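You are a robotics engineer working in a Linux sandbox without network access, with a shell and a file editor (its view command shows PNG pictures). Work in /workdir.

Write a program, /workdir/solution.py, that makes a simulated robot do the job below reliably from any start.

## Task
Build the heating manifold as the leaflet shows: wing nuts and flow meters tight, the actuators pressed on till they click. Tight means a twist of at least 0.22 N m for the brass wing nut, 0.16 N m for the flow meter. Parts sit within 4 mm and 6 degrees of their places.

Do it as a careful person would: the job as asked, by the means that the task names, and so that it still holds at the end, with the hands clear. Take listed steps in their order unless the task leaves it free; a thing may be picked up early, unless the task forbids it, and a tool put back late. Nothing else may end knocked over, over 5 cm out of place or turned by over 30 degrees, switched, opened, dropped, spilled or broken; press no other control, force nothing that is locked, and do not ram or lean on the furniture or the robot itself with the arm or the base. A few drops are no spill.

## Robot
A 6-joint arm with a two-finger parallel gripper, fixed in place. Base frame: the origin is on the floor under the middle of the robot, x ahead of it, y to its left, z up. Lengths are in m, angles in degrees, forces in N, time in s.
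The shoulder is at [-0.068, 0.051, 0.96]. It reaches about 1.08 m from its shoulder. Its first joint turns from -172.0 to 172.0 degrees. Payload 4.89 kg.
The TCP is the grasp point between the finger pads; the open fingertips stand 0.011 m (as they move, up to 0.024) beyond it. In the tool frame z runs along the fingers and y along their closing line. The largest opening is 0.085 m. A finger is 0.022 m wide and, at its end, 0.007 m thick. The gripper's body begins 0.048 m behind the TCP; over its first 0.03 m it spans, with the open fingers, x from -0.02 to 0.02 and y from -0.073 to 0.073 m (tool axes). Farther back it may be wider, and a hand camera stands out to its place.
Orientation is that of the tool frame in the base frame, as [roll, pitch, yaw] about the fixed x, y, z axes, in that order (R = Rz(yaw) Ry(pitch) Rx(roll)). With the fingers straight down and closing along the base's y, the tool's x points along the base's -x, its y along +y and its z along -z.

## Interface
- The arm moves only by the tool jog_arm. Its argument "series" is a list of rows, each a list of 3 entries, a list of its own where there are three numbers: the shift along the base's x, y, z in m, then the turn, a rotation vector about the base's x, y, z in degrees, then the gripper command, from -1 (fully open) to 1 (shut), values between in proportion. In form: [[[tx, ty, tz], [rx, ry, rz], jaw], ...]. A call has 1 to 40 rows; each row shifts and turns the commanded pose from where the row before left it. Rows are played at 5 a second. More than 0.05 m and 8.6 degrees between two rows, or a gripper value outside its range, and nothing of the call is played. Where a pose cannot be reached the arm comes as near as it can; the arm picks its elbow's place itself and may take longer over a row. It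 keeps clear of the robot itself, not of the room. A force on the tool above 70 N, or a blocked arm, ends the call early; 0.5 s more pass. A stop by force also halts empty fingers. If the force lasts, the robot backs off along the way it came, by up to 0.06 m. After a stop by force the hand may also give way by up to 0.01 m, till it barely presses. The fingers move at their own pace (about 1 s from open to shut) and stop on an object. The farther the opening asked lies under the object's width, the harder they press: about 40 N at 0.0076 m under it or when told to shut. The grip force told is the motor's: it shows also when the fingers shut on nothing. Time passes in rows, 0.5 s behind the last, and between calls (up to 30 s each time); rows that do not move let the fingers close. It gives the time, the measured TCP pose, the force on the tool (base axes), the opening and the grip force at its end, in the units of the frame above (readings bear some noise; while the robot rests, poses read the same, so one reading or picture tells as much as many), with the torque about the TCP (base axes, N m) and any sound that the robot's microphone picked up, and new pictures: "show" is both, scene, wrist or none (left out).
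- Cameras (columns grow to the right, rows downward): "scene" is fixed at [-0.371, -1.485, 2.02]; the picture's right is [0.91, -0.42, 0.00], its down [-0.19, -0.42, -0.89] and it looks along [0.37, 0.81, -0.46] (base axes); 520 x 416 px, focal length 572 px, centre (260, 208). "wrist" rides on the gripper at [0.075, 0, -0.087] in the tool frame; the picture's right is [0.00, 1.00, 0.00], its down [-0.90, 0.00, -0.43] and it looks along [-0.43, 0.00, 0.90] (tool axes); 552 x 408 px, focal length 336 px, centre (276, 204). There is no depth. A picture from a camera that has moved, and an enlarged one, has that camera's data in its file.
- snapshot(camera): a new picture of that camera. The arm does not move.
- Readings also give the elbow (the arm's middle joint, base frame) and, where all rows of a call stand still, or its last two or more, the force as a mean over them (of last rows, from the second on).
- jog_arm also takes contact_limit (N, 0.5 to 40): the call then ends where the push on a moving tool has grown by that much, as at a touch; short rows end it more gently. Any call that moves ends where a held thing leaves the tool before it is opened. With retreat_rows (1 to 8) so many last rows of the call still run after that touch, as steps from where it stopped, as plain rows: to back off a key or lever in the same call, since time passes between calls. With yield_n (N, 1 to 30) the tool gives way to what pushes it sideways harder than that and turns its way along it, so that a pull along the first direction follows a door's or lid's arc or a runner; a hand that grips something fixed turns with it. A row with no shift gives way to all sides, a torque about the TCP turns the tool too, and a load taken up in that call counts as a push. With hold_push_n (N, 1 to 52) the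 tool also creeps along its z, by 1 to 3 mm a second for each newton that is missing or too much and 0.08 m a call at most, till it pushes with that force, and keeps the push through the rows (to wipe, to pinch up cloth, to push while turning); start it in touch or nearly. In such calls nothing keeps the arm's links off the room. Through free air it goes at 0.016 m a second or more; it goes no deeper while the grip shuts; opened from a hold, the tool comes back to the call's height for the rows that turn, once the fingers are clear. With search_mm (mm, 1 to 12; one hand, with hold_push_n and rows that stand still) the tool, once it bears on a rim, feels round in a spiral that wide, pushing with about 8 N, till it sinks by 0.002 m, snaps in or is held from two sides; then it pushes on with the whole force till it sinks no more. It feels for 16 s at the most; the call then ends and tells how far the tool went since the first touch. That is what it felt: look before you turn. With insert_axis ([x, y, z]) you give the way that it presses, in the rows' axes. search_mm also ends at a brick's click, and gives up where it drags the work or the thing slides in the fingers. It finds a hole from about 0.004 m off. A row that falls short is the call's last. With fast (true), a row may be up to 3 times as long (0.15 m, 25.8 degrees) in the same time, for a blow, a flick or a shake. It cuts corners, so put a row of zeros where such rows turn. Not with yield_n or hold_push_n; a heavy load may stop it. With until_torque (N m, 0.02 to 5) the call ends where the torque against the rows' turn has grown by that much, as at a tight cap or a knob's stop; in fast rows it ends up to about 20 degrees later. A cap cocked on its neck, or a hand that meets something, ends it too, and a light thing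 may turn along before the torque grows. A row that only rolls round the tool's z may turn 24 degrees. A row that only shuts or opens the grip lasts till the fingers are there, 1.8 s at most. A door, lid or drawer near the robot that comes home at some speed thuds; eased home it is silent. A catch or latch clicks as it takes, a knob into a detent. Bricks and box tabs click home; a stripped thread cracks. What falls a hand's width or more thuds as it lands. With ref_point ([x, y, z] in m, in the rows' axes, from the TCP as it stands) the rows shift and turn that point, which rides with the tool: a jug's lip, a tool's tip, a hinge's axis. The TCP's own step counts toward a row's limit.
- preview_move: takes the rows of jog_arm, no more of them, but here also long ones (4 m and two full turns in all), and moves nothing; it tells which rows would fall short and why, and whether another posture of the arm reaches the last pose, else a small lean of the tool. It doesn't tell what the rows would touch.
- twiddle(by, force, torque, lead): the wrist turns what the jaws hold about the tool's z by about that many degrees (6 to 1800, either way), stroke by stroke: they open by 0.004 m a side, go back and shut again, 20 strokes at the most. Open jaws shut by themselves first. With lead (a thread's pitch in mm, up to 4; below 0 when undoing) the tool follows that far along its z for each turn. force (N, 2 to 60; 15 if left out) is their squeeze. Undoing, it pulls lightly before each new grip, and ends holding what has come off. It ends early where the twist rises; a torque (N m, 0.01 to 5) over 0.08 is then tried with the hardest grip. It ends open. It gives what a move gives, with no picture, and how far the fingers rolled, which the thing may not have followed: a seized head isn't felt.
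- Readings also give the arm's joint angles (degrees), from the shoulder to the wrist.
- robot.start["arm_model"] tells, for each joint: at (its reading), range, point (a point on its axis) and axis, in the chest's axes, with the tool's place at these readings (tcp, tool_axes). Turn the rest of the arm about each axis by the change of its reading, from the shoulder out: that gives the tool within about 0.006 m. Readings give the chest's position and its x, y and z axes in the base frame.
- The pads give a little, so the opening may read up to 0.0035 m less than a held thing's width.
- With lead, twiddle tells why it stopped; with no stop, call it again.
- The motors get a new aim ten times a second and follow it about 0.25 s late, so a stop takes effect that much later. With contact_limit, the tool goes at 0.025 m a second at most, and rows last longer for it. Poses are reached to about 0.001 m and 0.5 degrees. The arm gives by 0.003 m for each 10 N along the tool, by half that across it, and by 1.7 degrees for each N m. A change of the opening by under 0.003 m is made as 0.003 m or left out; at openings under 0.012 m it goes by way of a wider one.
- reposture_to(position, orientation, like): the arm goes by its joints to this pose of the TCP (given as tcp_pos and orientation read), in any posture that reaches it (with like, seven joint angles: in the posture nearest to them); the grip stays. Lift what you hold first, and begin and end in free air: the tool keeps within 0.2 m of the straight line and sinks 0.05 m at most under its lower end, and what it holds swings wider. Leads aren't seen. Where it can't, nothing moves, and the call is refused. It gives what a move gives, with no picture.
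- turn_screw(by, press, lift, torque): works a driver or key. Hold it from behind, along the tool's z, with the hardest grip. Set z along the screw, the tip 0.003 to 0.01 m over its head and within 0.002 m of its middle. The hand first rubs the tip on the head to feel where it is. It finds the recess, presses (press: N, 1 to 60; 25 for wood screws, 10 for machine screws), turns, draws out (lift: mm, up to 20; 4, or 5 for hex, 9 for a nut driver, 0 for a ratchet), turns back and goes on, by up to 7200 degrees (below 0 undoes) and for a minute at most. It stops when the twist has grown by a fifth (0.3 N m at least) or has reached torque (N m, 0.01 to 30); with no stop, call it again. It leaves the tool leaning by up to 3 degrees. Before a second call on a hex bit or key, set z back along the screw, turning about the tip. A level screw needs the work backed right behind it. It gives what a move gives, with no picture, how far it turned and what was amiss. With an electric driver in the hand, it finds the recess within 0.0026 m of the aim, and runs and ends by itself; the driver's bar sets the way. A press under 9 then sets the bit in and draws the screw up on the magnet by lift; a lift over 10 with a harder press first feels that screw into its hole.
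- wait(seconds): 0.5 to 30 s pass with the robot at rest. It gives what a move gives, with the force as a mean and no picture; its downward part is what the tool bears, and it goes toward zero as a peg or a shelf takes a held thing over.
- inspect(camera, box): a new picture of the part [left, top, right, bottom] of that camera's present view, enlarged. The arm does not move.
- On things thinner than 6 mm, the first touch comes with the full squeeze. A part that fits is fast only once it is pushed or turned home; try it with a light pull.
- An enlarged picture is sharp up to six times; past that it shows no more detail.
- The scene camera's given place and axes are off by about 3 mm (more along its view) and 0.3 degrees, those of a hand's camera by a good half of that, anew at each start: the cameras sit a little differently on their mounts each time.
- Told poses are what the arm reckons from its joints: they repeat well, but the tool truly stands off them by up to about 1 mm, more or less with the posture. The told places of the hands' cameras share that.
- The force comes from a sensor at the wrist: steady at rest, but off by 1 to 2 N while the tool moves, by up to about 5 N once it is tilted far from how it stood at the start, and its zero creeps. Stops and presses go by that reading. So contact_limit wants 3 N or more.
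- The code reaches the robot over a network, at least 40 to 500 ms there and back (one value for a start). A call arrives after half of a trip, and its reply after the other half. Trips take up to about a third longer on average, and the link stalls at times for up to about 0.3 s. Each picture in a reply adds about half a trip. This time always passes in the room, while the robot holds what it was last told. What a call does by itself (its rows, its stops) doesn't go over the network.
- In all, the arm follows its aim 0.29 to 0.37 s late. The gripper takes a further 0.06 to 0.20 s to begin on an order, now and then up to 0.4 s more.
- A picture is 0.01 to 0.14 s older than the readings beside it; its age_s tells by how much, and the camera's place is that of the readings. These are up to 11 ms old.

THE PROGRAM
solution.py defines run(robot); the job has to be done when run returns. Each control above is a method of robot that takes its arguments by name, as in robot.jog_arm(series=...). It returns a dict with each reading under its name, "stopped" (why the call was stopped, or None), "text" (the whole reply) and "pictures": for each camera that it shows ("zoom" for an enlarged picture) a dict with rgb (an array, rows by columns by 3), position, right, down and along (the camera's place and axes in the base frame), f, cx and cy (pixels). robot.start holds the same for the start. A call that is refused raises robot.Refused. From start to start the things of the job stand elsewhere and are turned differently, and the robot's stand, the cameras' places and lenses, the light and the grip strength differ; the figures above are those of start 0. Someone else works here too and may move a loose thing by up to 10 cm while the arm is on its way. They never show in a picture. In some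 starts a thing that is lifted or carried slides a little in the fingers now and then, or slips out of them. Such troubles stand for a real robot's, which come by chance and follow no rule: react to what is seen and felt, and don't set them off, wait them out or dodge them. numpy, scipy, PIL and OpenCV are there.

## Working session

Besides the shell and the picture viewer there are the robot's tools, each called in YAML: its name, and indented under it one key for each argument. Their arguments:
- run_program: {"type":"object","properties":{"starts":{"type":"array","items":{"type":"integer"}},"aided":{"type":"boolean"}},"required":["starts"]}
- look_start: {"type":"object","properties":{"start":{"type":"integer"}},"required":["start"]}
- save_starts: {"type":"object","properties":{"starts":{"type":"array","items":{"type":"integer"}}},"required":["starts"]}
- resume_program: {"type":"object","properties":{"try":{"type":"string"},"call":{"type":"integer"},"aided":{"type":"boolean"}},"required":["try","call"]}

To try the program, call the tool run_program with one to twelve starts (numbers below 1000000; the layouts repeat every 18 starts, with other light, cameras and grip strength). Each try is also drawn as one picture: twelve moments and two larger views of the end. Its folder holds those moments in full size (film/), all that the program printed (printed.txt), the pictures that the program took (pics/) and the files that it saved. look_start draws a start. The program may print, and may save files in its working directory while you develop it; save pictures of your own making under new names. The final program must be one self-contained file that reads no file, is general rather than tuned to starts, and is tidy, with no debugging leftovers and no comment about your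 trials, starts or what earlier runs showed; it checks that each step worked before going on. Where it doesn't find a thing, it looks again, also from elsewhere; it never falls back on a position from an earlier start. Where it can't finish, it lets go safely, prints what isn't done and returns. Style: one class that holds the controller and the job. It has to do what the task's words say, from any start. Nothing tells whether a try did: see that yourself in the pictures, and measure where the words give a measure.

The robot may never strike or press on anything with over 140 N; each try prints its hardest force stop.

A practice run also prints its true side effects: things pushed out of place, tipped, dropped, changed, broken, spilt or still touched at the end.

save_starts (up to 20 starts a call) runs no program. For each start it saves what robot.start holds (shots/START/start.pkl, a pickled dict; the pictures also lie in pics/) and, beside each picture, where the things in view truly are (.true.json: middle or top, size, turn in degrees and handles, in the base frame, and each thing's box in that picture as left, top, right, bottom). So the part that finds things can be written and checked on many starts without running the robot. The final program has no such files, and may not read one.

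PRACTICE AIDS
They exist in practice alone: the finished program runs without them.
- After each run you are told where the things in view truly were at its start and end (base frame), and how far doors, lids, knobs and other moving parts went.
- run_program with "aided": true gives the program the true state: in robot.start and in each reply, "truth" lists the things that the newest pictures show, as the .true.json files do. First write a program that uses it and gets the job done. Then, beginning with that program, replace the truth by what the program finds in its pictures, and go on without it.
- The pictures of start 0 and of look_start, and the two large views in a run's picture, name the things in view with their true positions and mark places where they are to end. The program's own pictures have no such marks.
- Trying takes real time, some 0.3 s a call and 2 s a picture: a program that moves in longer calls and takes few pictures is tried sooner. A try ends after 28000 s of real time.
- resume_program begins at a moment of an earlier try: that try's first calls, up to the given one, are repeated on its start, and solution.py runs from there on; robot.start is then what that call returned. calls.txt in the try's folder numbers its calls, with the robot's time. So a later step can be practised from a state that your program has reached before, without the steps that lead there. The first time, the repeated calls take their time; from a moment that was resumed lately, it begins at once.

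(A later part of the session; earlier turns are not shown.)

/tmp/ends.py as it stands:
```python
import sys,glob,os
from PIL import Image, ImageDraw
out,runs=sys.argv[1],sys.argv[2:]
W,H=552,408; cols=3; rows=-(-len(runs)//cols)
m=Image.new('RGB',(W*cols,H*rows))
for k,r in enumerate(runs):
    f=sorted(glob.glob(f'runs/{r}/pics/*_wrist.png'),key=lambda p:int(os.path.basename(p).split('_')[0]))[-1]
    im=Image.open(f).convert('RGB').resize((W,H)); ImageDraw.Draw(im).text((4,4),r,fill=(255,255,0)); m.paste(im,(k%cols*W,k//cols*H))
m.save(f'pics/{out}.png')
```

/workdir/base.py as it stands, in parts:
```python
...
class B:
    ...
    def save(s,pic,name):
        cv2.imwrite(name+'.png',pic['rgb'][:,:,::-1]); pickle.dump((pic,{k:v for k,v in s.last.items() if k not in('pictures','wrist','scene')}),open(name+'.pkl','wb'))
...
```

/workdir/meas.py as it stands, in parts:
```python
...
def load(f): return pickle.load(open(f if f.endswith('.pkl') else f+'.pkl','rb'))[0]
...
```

View /workdir/pics/ends048.png

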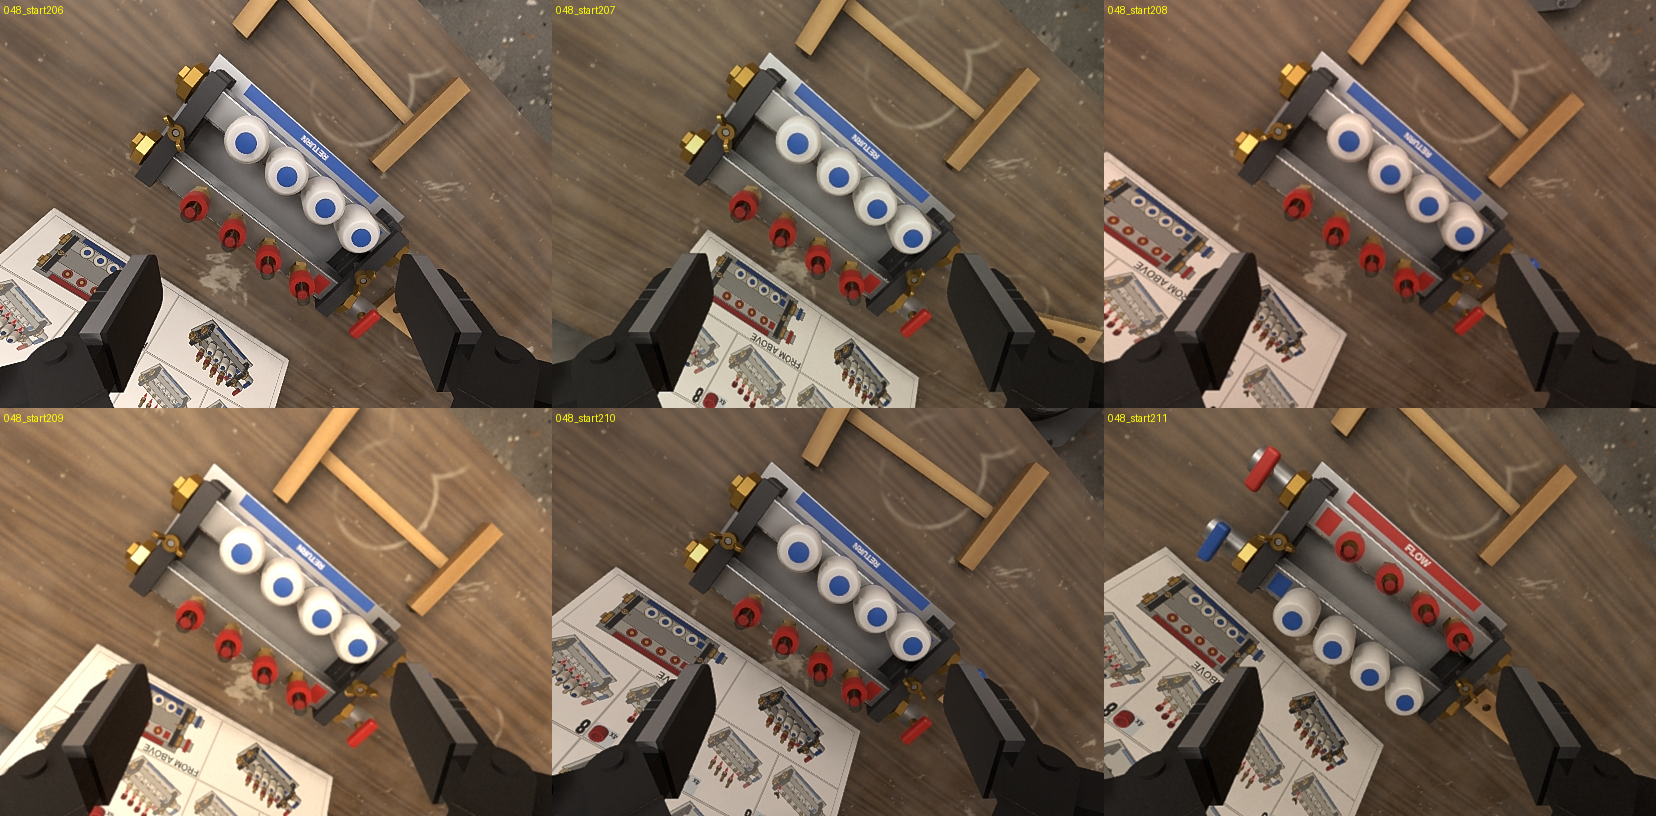

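run_program:
  starts: [212,213,214,215,216,217]
  aided: false

```text
start 212: the program ran to its end; ended at 1656 s after 665 calls; force stops 0; side effects: none; picture: runs/049_start212/film.png
truly, at the start (base frame, m): manifold frame middle [0.612, 0.476, 0.785], turned 135.0 degrees; flow bar middle [0.443, 0.343, 0.78], turned -48.0 degrees; return bar middle [0.501, 0.395, 0.78], turned -48.0 degrees; bar clamp middle [0.716, 0.204, 0.75], turned 48.0 degrees; bar clamp middle [0.693, 0.083, 0.75], turned -147.0 degrees; lock ring middle [0.37, 0.659, 0.747], turned -77.0 degrees; lock ring middle [0.202, 0.575, 0.747], turned -140.0 degrees; lock ring middle [0.439, 0.619, 0.747], turned -177.0 degrees; lock ring middle [0.487, 0.843, 0.747], turned -107.0 degrees; brass wing nut middle [0.798, 0.216, 0.748], turned -139.0 degrees; brass wing nut middle [0.908, 0.215, 0.748], turned -81.0 degrees; flow meter middle [0.328, 0.986, 0.752], turned 112.0 degrees; valve actuator middle [0.875, 0.386, 0.761], turned 132.0 degrees; flow meter middle [0.525, 0.737, 0.752], turned 45.0 degrees; valve actuator middle [0.811, 0.114, 0.761], turned 65.0 degrees; flow meter middle [0.443, 0.903, 0.752], turned -47.0 degrees
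truly, at the end (base frame, m): manifold frame middle [0.611, 0.475, 0.785], turned 135.0 degrees; flow bar middle [0.591, 0.431, 0.794], turned 135.0 degrees; return bar middle [0.656, 0.494, 0.794], turned 135.0 degrees; bar clamp middle [0.516, 0.571, 0.809], turned -45.0 degrees; bar clamp middle [0.707, 0.379, 0.809], turned -45.0 degrees; lock ring middle [0.597, 0.426, 0.843], turned 50.0 degrees; lock ring middle [0.633, 0.39, 0.843], turned -1.0 degrees; lock ring middle [0.561, 0.46, 0.843], turned 4.0 degrees; lock ring middle [0.526, 0.496, 0.843], turned 27.0 degrees; brass wing nut middle [0.708, 0.38, 0.83], turned 156.0 degrees; brass wing nut middle [0.515, 0.57, 0.83], turned 115.0 degrees; flow meter middle [0.526, 0.496, 0.843], turned 152.0 degrees; valve actuator middle [0.59, 0.559, 0.838], turned 136.0 degrees; flow meter middle [0.562, 0.461, 0.843], turned -134.0 degrees; valve actuator middle [0.697, 0.453, 0.838], turned -59.0 degrees; flow meter middle [0.633, 0.39, 0.843], turned -134.0 degrees

start 213: the program ran to its end; ended at 1556 s after 654 calls; force stops 0; side effects: none; picture: runs/049_start213/film.png
truly, at the start (base frame, m): manifold frame middle [0.47, 0.612, 0.785], turned -45.0 degrees; flow bar middle [0.301, 0.457, 0.78], turned -44.0 degrees; return bar middle [0.356, 0.513, 0.78], turned -44.0 degrees; bar clamp middle [0.652, 0.612, 0.75], turned -139.0 degrees; bar clamp middle [0.522, 0.303, 0.75], turned -57.0 degrees; lock ring middle [0.087, 0.768, 0.747], turned 153.0 degrees; lock ring middle [0.116, 0.823, 0.747], turned 124.0 degrees; lock ring middle [0.152, 0.756, 0.747], turned -56.0 degrees; lock ring middle [0.398, 0.932, 0.747], turned 52.0 degrees; brass wing nut middle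 [0.807, 0.495, 0.748], turned 65.0 degrees; brass wing nut middle [0.905, 0.507, 0.748], turned 93.0 degrees; flow meter middle [0.196, 0.703, 0.752], turned 15.0 degrees; valve actuator middle [0.682, 0.468, 0.761], turned -6.0 degrees; flow meter middle [0.324, 0.893, 0.752], turned -153.0 degrees; valve actuator middle [0.662, 0.295, 0.761], turned -149.0 degrees; flow meter middle [0.43, 0.828, 0.752], turned -77.0 degrees
truly, at the end (base frame, m): manifold frame middle [0.47, 0.612, 0.785], turned -45.0 degrees; flow bar middle [0.491, 0.655, 0.794], turned -45.0 degrees; return bar middle [0.427, 0.591, 0.794], turned -45.0 degrees; bar clamp middle [0.567, 0.516, 0.809], turned 135.0 degrees; bar clamp middle [0.376, 0.708, 0.809], turned 135.0 degrees; lock ring middle [0.451, 0.696, 0.843], turned 117.0 degrees; lock ring middle [0.521, 0.626, 0.843], turned 72.0 degrees; lock ring middle [0.485, 0.661, 0.843], turned -113.0 degrees; lock ring middle [0.557, 0.59, 0.843], turned 103.0 degrees; brass wing nut middle [0.375, 0.707, 0.83], turned 152.0 degrees; brass wing nut middle [0.566, 0.516, 0.83], turned -24.0 degrees; flow meter middle [0.521, 0.625, 0.843], turned -117.0 degrees; valve actuator middle [0.457, 0.561, 0.838], turned -61.0 degrees; flow meter middle [0.45, 0.696, 0.843], turned -103.0 degrees; valve actuator middle [0.422, 0.597, 0.838], turned -63.0 degrees; flow meter middle [0.557, 0.59, 0.843], turned -74.0 degrees

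start 214: the program ran to its end; ended at 1420 s after 608 calls; force stops 0; side effects: none; picture: runs/049_start214/film.png
truly, at the start (base frame, m): manifold frame middle [0.447, 0.571, 0.785], turned -44.0 degrees; flow bar middle [0.313, 0.388, 0.78], turned -45.0 degrees; return bar middle [0.368, 0.443, 0.78], turned -45.0 degrees; bar clamp middle [0.686, 0.387, 0.75], turned 136.0 degrees; bar clamp middle [0.746, 0.239, 0.75], turned 71.0 degrees; lock ring middle [0.04, 0.919, 0.747], turned 65.0 degrees; lock ring middle [0.335, 0.893, 0.747], turned -124.0 degrees; lock ring middle [0.368, 0.971, 0.747], turned -175.0 degrees; lock ring middle [0.072, 0.826, 0.747], turned 167.0 degrees; brass wing nut middle [0.597, 0.378, 0.748], turned -169.0 degrees; brass wing nut middle [0.483, 0.207, 0.748], turned 151.0 degrees; flow meter middle [0.383, 0.825, 0.752], turned 112.0 degrees; valve actuator middle [0.614, 0.277, 0.761], turned 20.0 degrees; flow meter middle [0.281, 0.831, 0.752], turned 116.0 degrees; valve actuator middle [0.576, 0.177, 0.761], turned -5.0 degrees; flow meter middle [0.154, 0.682, 0.752], turned -180.0 degrees
truly, at the end (base frame, m): manifold frame middle [0.447, 0.571, 0.785], turned -44.0 degrees; flow bar middle [0.465, 0.614, 0.794], turned -44.0 degrees; return bar middle [0.403, 0.551, 0.794], turned -44.0 degrees; bar clamp middle [0.349, 0.666, 0.809], turned -44.0 degrees; bar clamp middle [0.544, 0.477, 0.809], turned -44.0 degrees; lock ring middle [0.46, 0.62, 0.843], turned 23.0 degrees; lock ring middle [0.495, 0.586, 0.843], turned -170.0 degrees; lock ring middle [0.532, 0.55, 0.843], turned -133.0 degrees; lock ring middle [0.423, 0.655, 0.843], turned 123.0 degrees; brass wing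 nut middle [0.543, 0.476, 0.83], turned 102.0 degrees; brass wing nut middle [0.35, 0.665, 0.83], turned 18.0 degrees; flow meter middle [0.495, 0.585, 0.843], turned -134.0 degrees; valve actuator middle [0.433, 0.521, 0.838], turned -75.0 degrees; flow meter middle [0.531, 0.55, 0.843], turned -133.0 degrees; valve actuator middle [0.398, 0.556, 0.838], turned -60.0 degrees; flow meter middle [0.459, 0.62, 0.843], turned -75.0 degrees

start 215: the program ran to its end; ended at 1492 s after 591 calls; force stops 0; side effects: none; picture: runs/049_start215/film.png
truly, at the start (base frame, m): manifold frame middle [0.435, 0.576, 0.785], turned -45.0 degrees; flow bar middle [0.282, 0.433, 0.78], turned -45.0 degrees; return bar middle [0.337, 0.489, 0.78], turned -45.0 degrees; bar clamp middle [0.445, 0.209, 0.75], turned 36.0 degrees; bar clamp middle [0.595, 0.259, 0.75], turned -45.0 degrees; lock ring middle [0.219, 0.697, 0.747], turned -112.0 degrees; brass wing nut middle [0.711, 0.365, 0.748], turned 151.0 degrees; brass wing nut middle [0.495, 0.309, 0.748], turned 142.0 degrees; valve actuator middle [0.645, 0.412, 0.761], turned 113.0 degrees; flow meter middle [0.431, 0.76, 0.752], turned 151.0 degrees; valve actuator middle [0.662, 0.536, 0.761], turned -28.0 degrees; flow meter middle [0.132, 0.634, 0.752], turned -176.0 degrees; valve actuator middle [0.633, 0.184, 0.761], turned -12.0 degrees; flow meter middle [0.103, 0.802, 0.752], turned -113.0 degrees; valve actuator middle [0.782, 0.444, 0.761], turned 17.0 degrees; timber rest middle [0.322, 0.449, 0.75], turned -45.0 degrees
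truly, at the end (base frame, m): manifold frame middle [0.435, 0.577, 0.785], turned -45.0 degrees; flow bar middle [0.455, 0.621, 0.794], turned -45.0 degrees; return bar middle [0.391, 0.557, 0.794], turned -45.0 degrees; bar clamp middle [0.34, 0.673, 0.809], turned -45.0 degrees; bar clamp middle [0.531, 0.482, 0.809], turned 135.0 degrees; lock ring middle [0.485, 0.591, 0.843], turned -116.0 degrees; lock ring middle [0.414, 0.662, 0.843], turned -96.0 degrees; lock ring middle [0.449, 0.626, 0.843], turned -155.0 degrees; lock ring middle [0.52, 0.556, 0.843], turned 71.0 degrees; brass wing nut middle [0.531, 0.481, 0.83], turned 4.0 degrees; brass wing nut middle [0.339, 0.672, 0.83], turned -24.0 degrees; flow meter middle [0.521, 0.556, 0.843], turned -149.0 degrees; valve actuator middle [0.421, 0.528, 0.838], turned -107.0 degrees; flow meter middle [0.485, 0.591, 0.843], turned -101.0 degrees; valve actuator middle [0.385, 0.563, 0.838], turned -61.0 degrees; flow meter middle [0.414, 0.661, 0.843], turned 137.0 degrees

start 216: the program ran to its end; ended at 1500 s after 614 calls; force stops 0; side effects: none; picture: runs/049_start216/film.png
truly, at the start (base frame, m): manifold frame middle [0.552, 0.66, 0.785], turned -51.0 degrees; flow bar middle [0.401, 0.459, 0.78], turned -46.0 degrees; return bar middle [0.457, 0.514, 0.78], turned -46.0 degrees; bar clamp middle [0.593, 0.342, 0.75], turned 133.0 degrees; bar clamp middle [0.644, 0.246, 0.75], turned -145.0 degrees; lock ring middle [0.424, 0.863, 0.747], turned 125.0 degrees; lock ring middle [0.215, 0.605, 0.747], turned 64.0 degrees; lock ring middle [0.256, 0.643, 0.747], turned -46.0 degrees; brass wing nut middle [0.724, 0.121, 0.748], turned 83.0 degrees; brass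 wing nut middle [0.712, 0.296, 0.748], turned 146.0 degrees; flow meter middle [0.284, 0.737, 0.752], turned -113.0 degrees; valve actuator middle [0.703, 0.443, 0.761], turned -110.0 degrees; flow meter middle [0.188, 0.711, 0.752], turned 168.0 degrees; valve actuator middle [0.77, 0.334, 0.761], turned 71.0 degrees; flow meter middle [0.492, 0.947, 0.752], turned 60.0 degrees; valve actuator middle [0.861, 0.29, 0.761], turned 128.0 degrees
truly, at the end (base frame, m): manifold frame middle [0.551, 0.66, 0.785], turned -51.0 degrees; flow bar middle [0.575, 0.701, 0.794], turned -51.0 degrees; return bar middle [0.505, 0.646, 0.794], turned -51.0 degrees; bar clamp middle [0.636, 0.555, 0.809], turned -51.0 degrees; bar clamp middle [0.465, 0.765, 0.809], turned 129.0 degrees; lock ring middle [0.57, 0.706, 0.843], turned 61.0 degrees; lock ring middle [0.632, 0.629, 0.843], turned 88.0 degrees; lock ring middle [0.601, 0.668, 0.843], turned 16.0 degrees; lock ring middle [0.538, 0.746, 0.843], turned -96.0 degrees; brass wing nut middle [0.466, 0.765, 0.83], turned 56.0 degrees; brass wing nut middle [0.637, 0.555, 0.83], turned -79.0 degrees; flow meter middle [0.57, 0.707, 0.843], turned -45.0 degrees; valve actuator middle [0.5, 0.652, 0.838], turned -66.0 degrees; flow meter middle [0.538, 0.746, 0.843], turned 109.0 degrees; valve actuator middle [0.531, 0.613, 0.838], turned -66.0 degrees; flow meter middle [0.633, 0.63, 0.843], turned -107.0 degrees

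start 217: the program ran to its end; ended at 1694 s after 828 calls; force stops 0; side effects: none; picture: runs/049_start217/film.png
truly, at the start (base frame, m): manifold frame middle [0.589, 0.505, 0.785], turned -44.0 degrees; flow bar middle [0.427, 0.361, 0.78], turned -45.0 degrees; return bar middle [0.482, 0.416, 0.78], turned -45.0 degrees; bar clamp middle [0.981, 0.418, 0.75], turned 48.0 degrees; bar clamp middle [0.596, 0.132, 0.75], turned -135.0 degrees; lock ring middle [0.242, 0.627, 0.747], turned 178.0 degrees; brass wing nut middle [0.703, 0.156, 0.748], turned 64.0 degrees; valve actuator middle [0.629, 0.206, 0.761], turned -117.0 degrees; valve actuator middle [0.743, 0.327, 0.761], turned 44.0 degrees; flow meter middle [0.183, 0.68, 0.752], turned 49.0 degrees; valve actuator middle [0.888, 0.251, 0.761], turned -50.0 degrees; valve actuator middle [0.74, 0.065, 0.761], turned -54.0 degrees; timber rest middle [0.467, 0.377, 0.75], turned -45.0 degrees
truly, at the end (base frame, m): manifold frame middle [0.589, 0.505, 0.785], turned -44.0 degrees; flow bar middle [0.607, 0.55, 0.794], turned -45.0 degrees; return bar middle [0.545, 0.484, 0.794], turned -44.0 degrees; bar clamp middle [0.685, 0.412, 0.809], turned -45.0 degrees; bar clamp middle [0.492, 0.601, 0.809], turned 135.0 degrees; lock ring middle [0.673, 0.485, 0.843], turned -68.0 degrees; lock ring middle [0.566, 0.591, 0.843], turned -132.0 degrees; lock ring middle [0.637, 0.52, 0.843], turned 24.0 degrees; lock ring middle [0.602, 0.555, 0.843], turned 137.0 degrees; brass wing nut middle [0.492, 0.6, 0.83], turned -13.0 degrees; brass wing nut middle [0.685, 0.411, 0.83], turned -24.0 degrees; flow meter middle [0.637, 0.52, 0.843], turned -132.0 degrees; valve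 actuator middle [0.504, 0.525, 0.838], turned 76.0 degrees; flow meter middle [0.602, 0.556, 0.843], turned -155.0 degrees; valve actuator middle [0.575, 0.455, 0.838], turned -74.0 degrees; flow meter middle [0.566, 0.591, 0.843], turned 170.0 degrees
```

```bash
cd /workdir && for s in 212 213 214 215 216 217; do echo "== $s $(wc -c < runs/049_start$s/printed.txt)"; done; python3 /tmp/ends.py ends049 049_start21{2,3,4,5,6,7}; cmp solution.py /tmp/final_047.py && cmp solution.py runs/049_start217/solution.py && echo same; grep -n "THREADS = " -A4 solution.py
cat > /tmp/rec.py <<'EOF'
import glob,json,os,numpy as np,pickle
out={}
for r in sorted(glob.glob('runs/04[789]_start2*')):
    fs=sorted(glob.glob(r+'/pics/*_wrist.json'),key=lambda p:int(os.path.basename(p).split('_')[0]))
    hits=[]
    for k,f in enumerate(fs):
        j=json.load(open(f)); a=np.array(j['along']); p=np.array(j['position'])
        el=np.degrees(np.arcsin(-a[2])); d=(p[2]-0.74)/-a[2]
        if abs(el-75)<1.2 and abs(d-0.45)<0.006 and k>10: hits.append(k)
    out[r]=[(fs[k-1][:-5]+'.png') for k in hits]
    print(r,len(fs),'recovery looks:',len(hits),[os.path.basename(fs[k])[:3] for k in hits])
pickle.dump(out,open('/tmp/rec.pkl','wb'))
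EOF
python3 /tmp/rec.py
```

```text
== 212 0
== 213 0
== 214 0
== 215 0
== 216 0
== 217 0
same
321:THREADS = {
322-    "nut": SimpleNamespace(degrees=2100, twist=0.34, tips=5 * MM, width=38.3 * MM),
323-    "meter": SimpleNamespace(degrees=1060, twist=0.26, tips=11 * MM, width=25.4 * MM),
324-}
325-
runs/047_start200 101 recovery looks: 1 ['218']
runs/047_start201 134 recovery looks: 5 ['069', '118', '574', '589', '897']
runs/047_start202 105 recovery looks: 0 []
runs/047_start203 98 recovery looks: 1 ['205']
runs/047_start204 93 recovery looks: 1 ['205']
runs/047_start205 95 recovery looks: 2 ['194', '528']
runs/048_start206 104 recovery looks: 0 []
runs/048_start207 116 recovery looks: 1 ['574']
runs/048_start208 107 recovery looks: 2 ['197', '369']
runs/048_start209 99 recovery looks: 2 ['208', '550']
runs/048_start210 91 recovery looks: 1 ['204']
runs/048_start211 120 recovery looks: 3 ['204', '394', '663']
runs/049_start212 113 recovery looks: 0 []
runs/049_start213 132 recovery looks: 3 ['105', '372', '593']
runs/049_start214 102 recovery looks: 0 []
runs/049_start215 98 recovery looks: 1 ['211']
runs/049_start216 107 recovery looks: 1 ['105']
runs/049_start217 108 recovery looks: 1 ['614']
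```

View /workdir/pics/ends049.png

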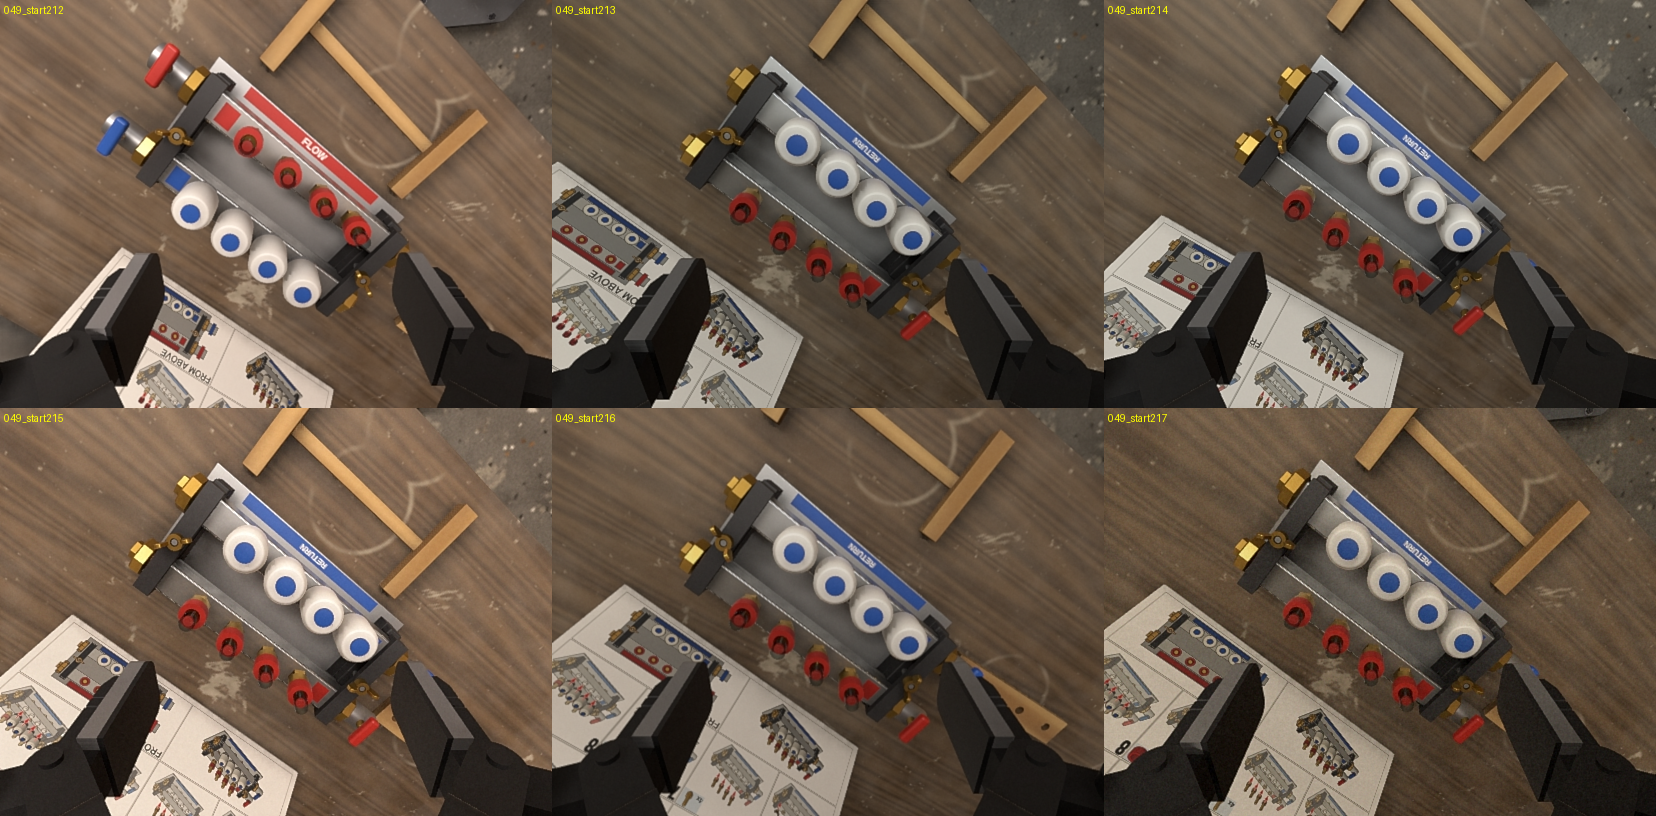

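```bash
cd /workdir && cat > /tmp/rec2.py <<'EOF'
import pickle,os,glob
from PIL import Image, ImageDraw
out=pickle.load(open('/tmp/rec.pkl','rb'))
items=[(r,f) for r,fs in out.items() for f in fs]
W,H=345,255; cols=5
m=Image.new('RGB',(W*cols,H*(-(-len(items)//cols))))
for k,(r,f) in enumerate(items):
    im=Image.open(f).convert('RGB').resize((W,H)); ImageDraw.Draw(im).text((4,4),r[-3:]+' '+os.path.basename(f)[:3],fill=(255,255,0)); m.paste(im,(k%cols*W,k//cols*H))
m.save('pics/rec_before.png')
EOF
python3 /tmp/rec2.py; grep -h TROUBLE runs/041_start*/notes.txt | sed 's/.*TROUBLE//' | sort | uniq -c; for s in 105 106 107 108 109 110 111 112; do echo $s $(grep -o "[0-9]* t[0-9]* TROUBLE.*" runs/041_start$s/notes.txt | cut -c1-70 | tr '\n' ';'); done
```

```text
      3  the actuator has left the hand
      1  the actuator stands on something
      1  the arm stopped in row 10: the held thing left the tool; the commanded pose is now the measured one
      1  the arm stopped in row 12: the held thing left the tool; the commanded pose is now the measured one
      3  the arm stopped in row 13: the held thing left the tool; the commanded pose is now the measured one
      1  the arm stopped in row 14: the held thing left the tool; the commanded pose is now the measured one
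      1  the arm stopped in row 17: the held thing left the tool; the commanded pose is now the measured one
      1  the arm stopped in row 19: the held thing left the tool; the commanded pose is now the measured one
      2  the arm stopped in row 7: the held thing left the tool; the commanded pose is now the measured one
      1  the arm stopped in row 8: the held thing left the tool; the commanded pose is now the measured one
      1  the fingers met something by the flow bar
      3  the fingers missed the nut
      1  the flow bar did not go into its seat
      2  the meter has left the hand
      1  the ring has left the hand
      4  there is no clear way
105 198 t496 TROUBLE the arm stopped in row 13: the held thing left the to;531 t1349 TROUBLE the actuator has left the hand;
106 54 t128 TROUBLE the arm stopped in row 19: the held thing left the too;66 t148 TROUBLE the fingers met something by the flow bar;99 t209 TROUBLE the flow bar did not go into its seat;101 t212 TROUBLE there is no clear way;102 t213 TROUBLE there is no clear way;103 t214 TROUBLE there is no clear way;104 t216 TROUBLE there is no clear way;
107 94 t222 TROUBLE the fingers missed the nut;232 t601 TROUBLE the arm stopped in row 12: the held thing left the to;344 t889 TROUBLE the meter has left the hand;406 t1043 TROUBLE the arm stopped in row 13: the held thing left the t;640 t1615 TROUBLE the arm stopped in row 7: the held thing left the to;
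108 366 t955 TROUBLE the arm stopped in row 7: the held thing left the too;534 t1349 TROUBLE the arm stopped in row 10: the held thing left the t;
109 558 t1404 TROUBLE the ring has left the hand;657 t1633 TROUBLE the actuator has left the hand;
110 37 t87 TROUBLE the arm stopped in row 13: the held thing left the tool;487 t1168 TROUBLE the arm stopped in row 14: the held thing left the t;
111 232 t573 TROUBLE the arm stopped in row 8: the held thing left the too;245 t601 TROUBLE the meter has left the hand;565 t1364 TROUBLE the arm stopped in row 17: the held thing left the t;
112 178 t526 TROUBLE the fingers missed the nut;240 t704 TROUBLE the fingers missed the nut;591 t1718 TROUBLE the actuator stands on something;632 t1826 TROUBLE the actuator has left the hand;
```

View /workdir/pics/rec_before.png

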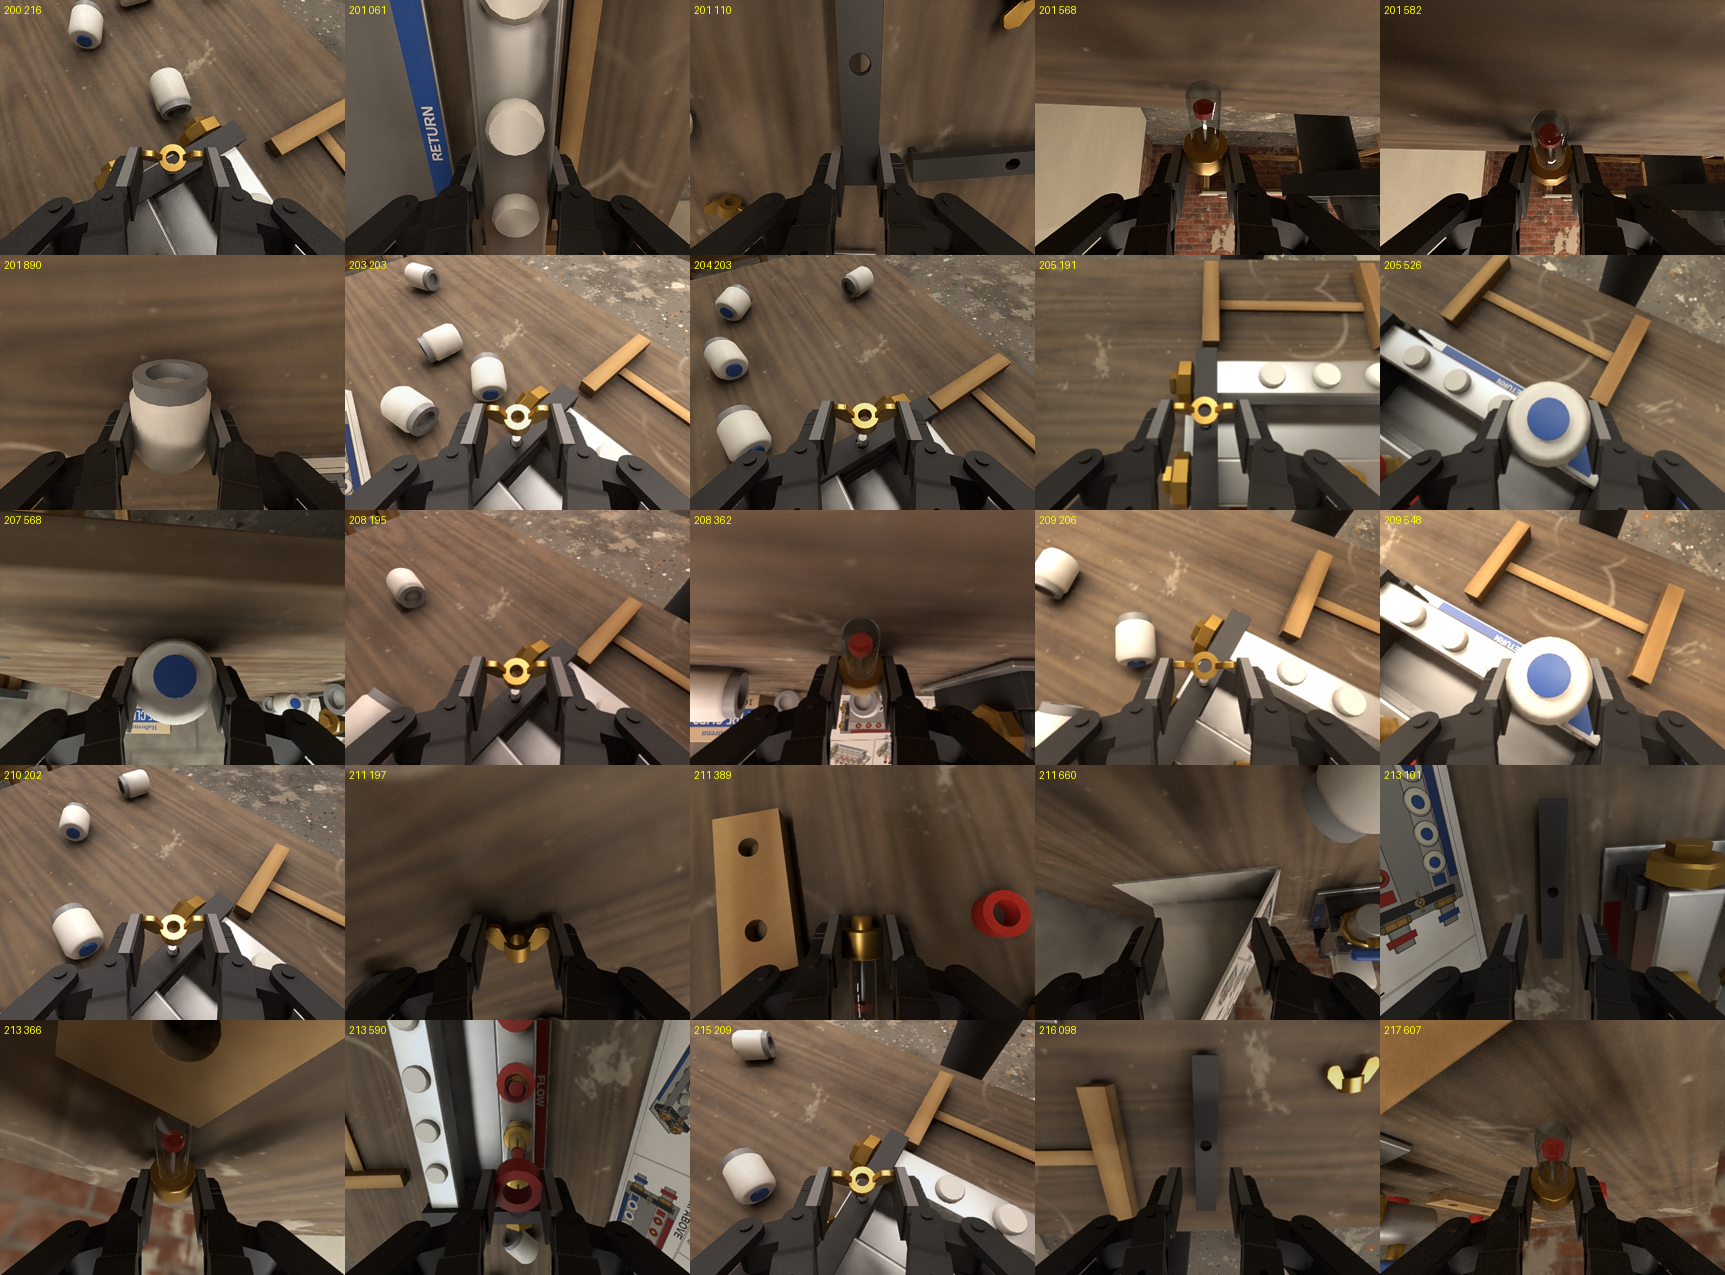

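```bash
cd /workdir && cat > /tmp/rec3.py <<'EOF'
import pickle,os,glob
from PIL import Image, ImageDraw
cases=[('047_start201',61),('047_start201',110),('047_start201',568),('047_start201',582),('047_start201',890),('048_start207',568),('048_start208',362),('048_start211',197),('048_start211',389),('048_start211',660),('049_start213',101),('049_start213',366),('049_start213',590),('049_start216',98),('049_start217',607)]
W,H=290,214
for part,(a,b) in enumerate(((0,8),(8,15))):
    m=Image.new('RGB',(W*6,H*(b-a)))
    for k,(r,n) in enumerate(cases[a:b]):
        fs=sorted(glob.glob(f'runs/{r}/pics/*_wrist.png'),key=lambda p:int(os.path.basename(p).split('_')[0]))
        i=[int(os.path.basename(f).split('_')[0]) for f in fs].index(n)
        for c,f in enumerate(fs[i:i+6]):
            im=Image.open(f).convert('RGB').resize((W,H)); ImageDraw.Draw(im).text((4,4),r[-3:]+' '+os.path.basename(f)[:3],fill=(255,255,0)); m.paste(im,(c*W,k*H))
    m.save(f'pics/rec_after{part}.png')
EOF
python3 /tmp/rec3.py
```

```text
(no output)
```

View /workdir/pics/rec_after0.png

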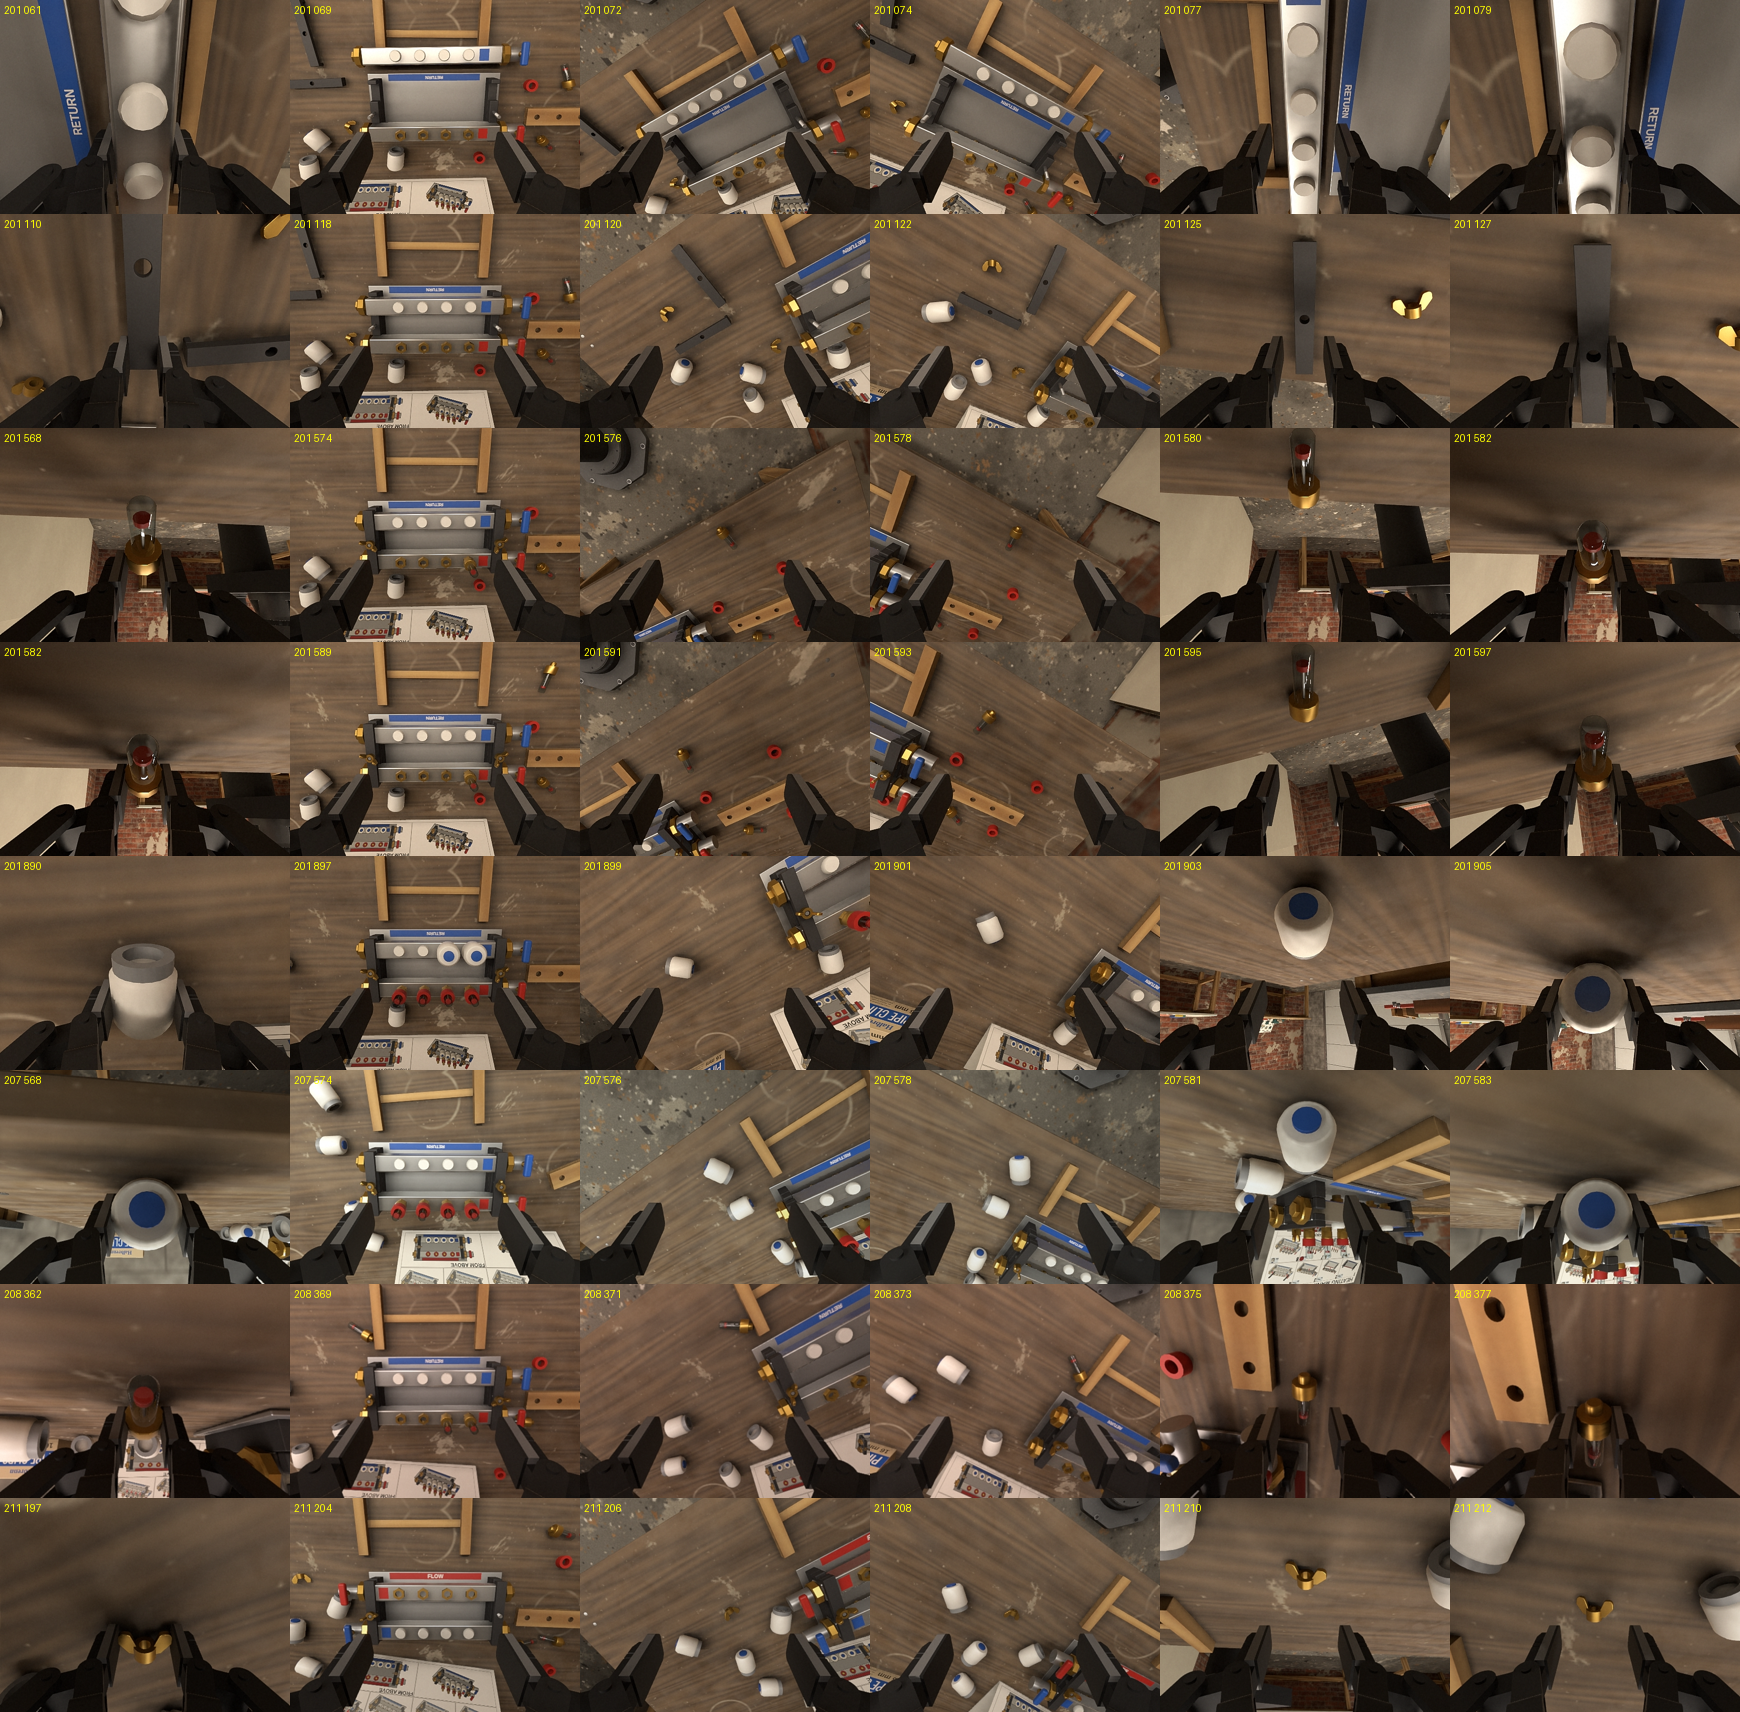

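View /workdir/pics/rec_after1.png

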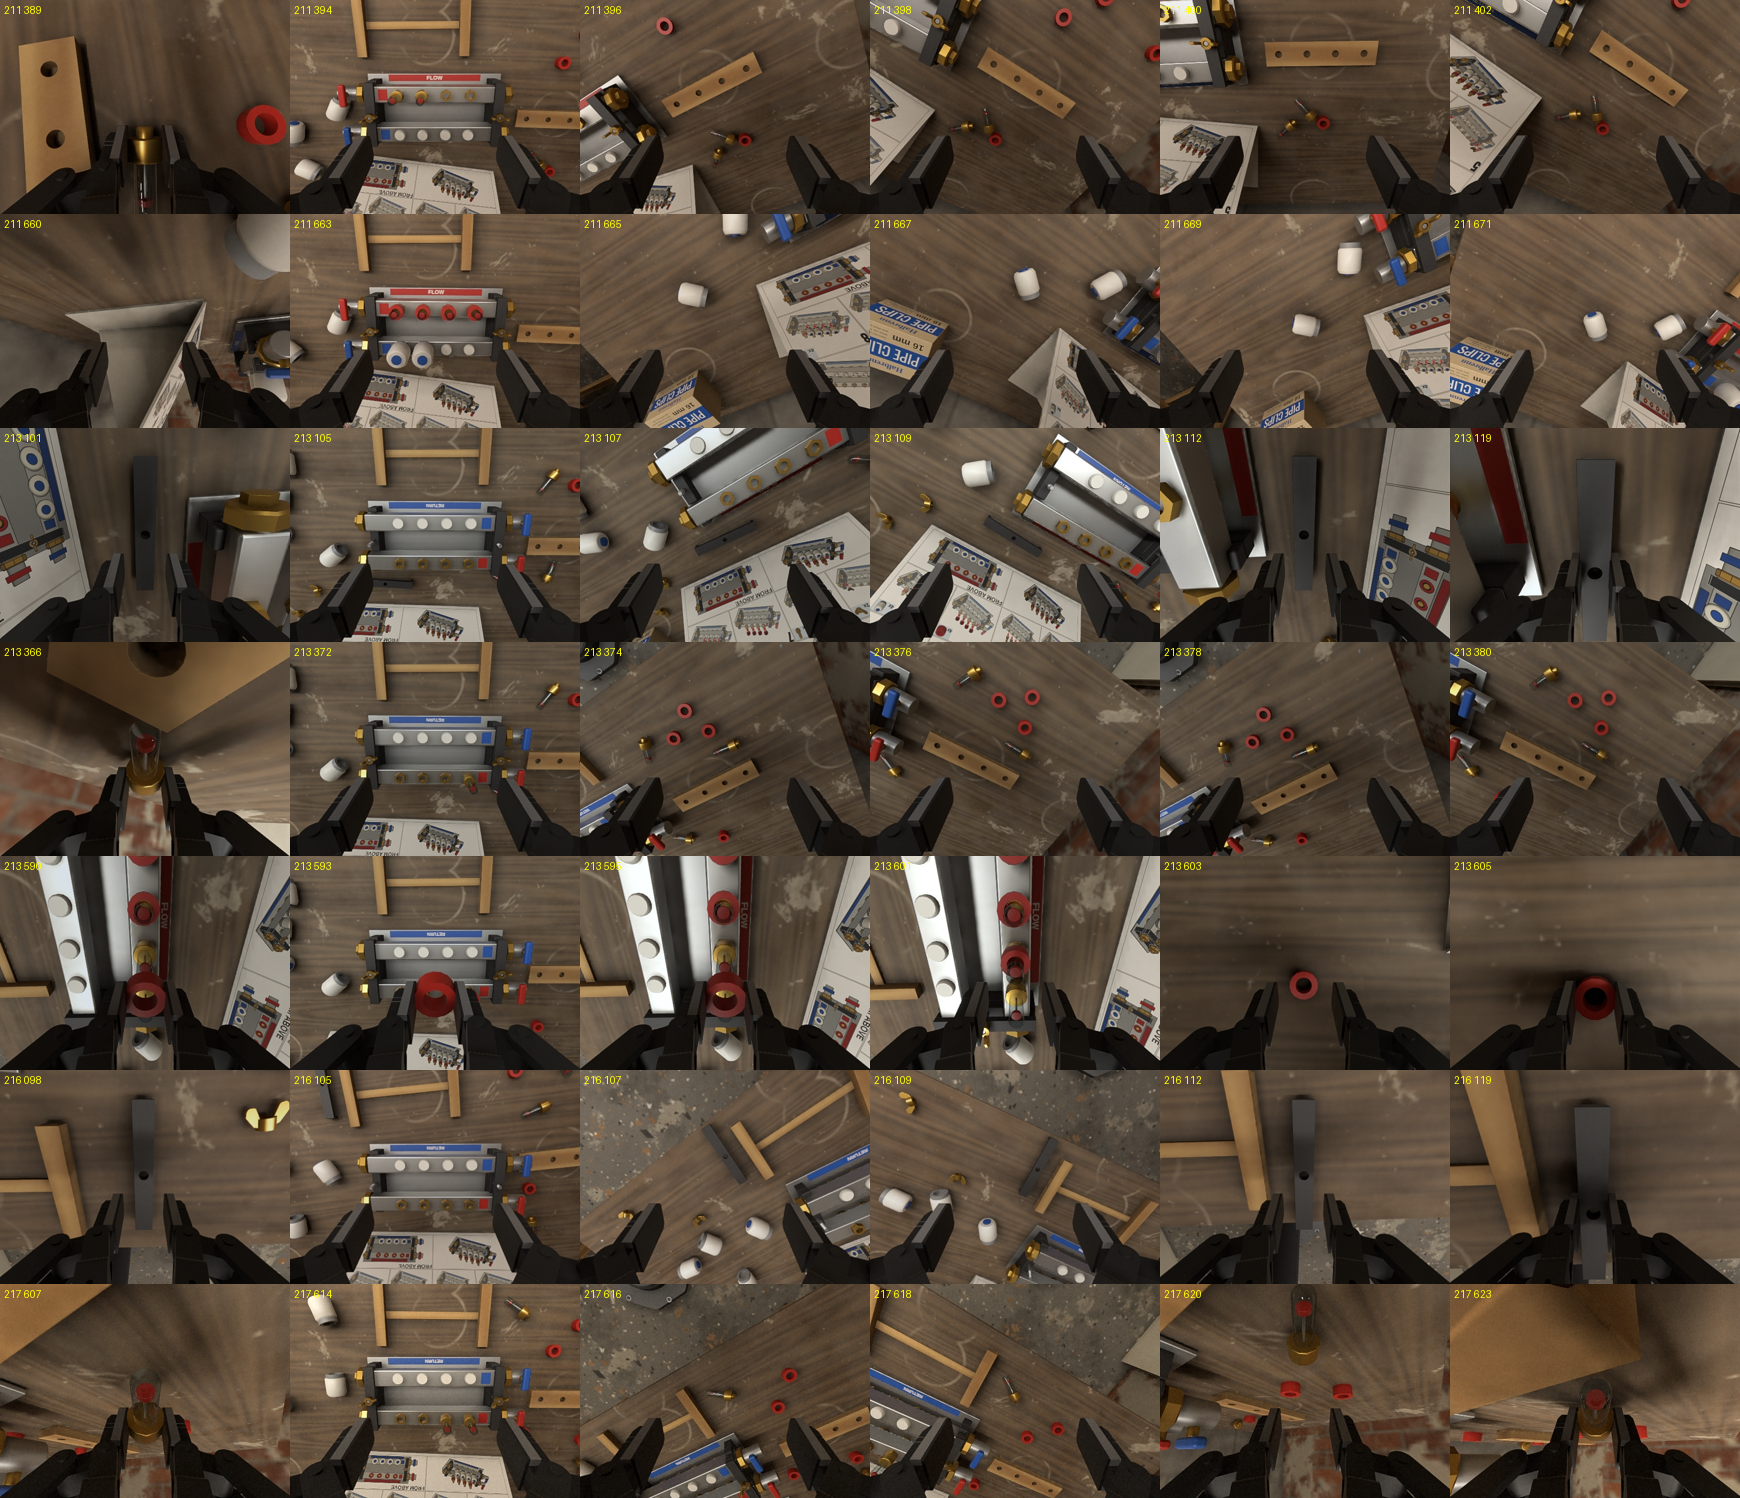

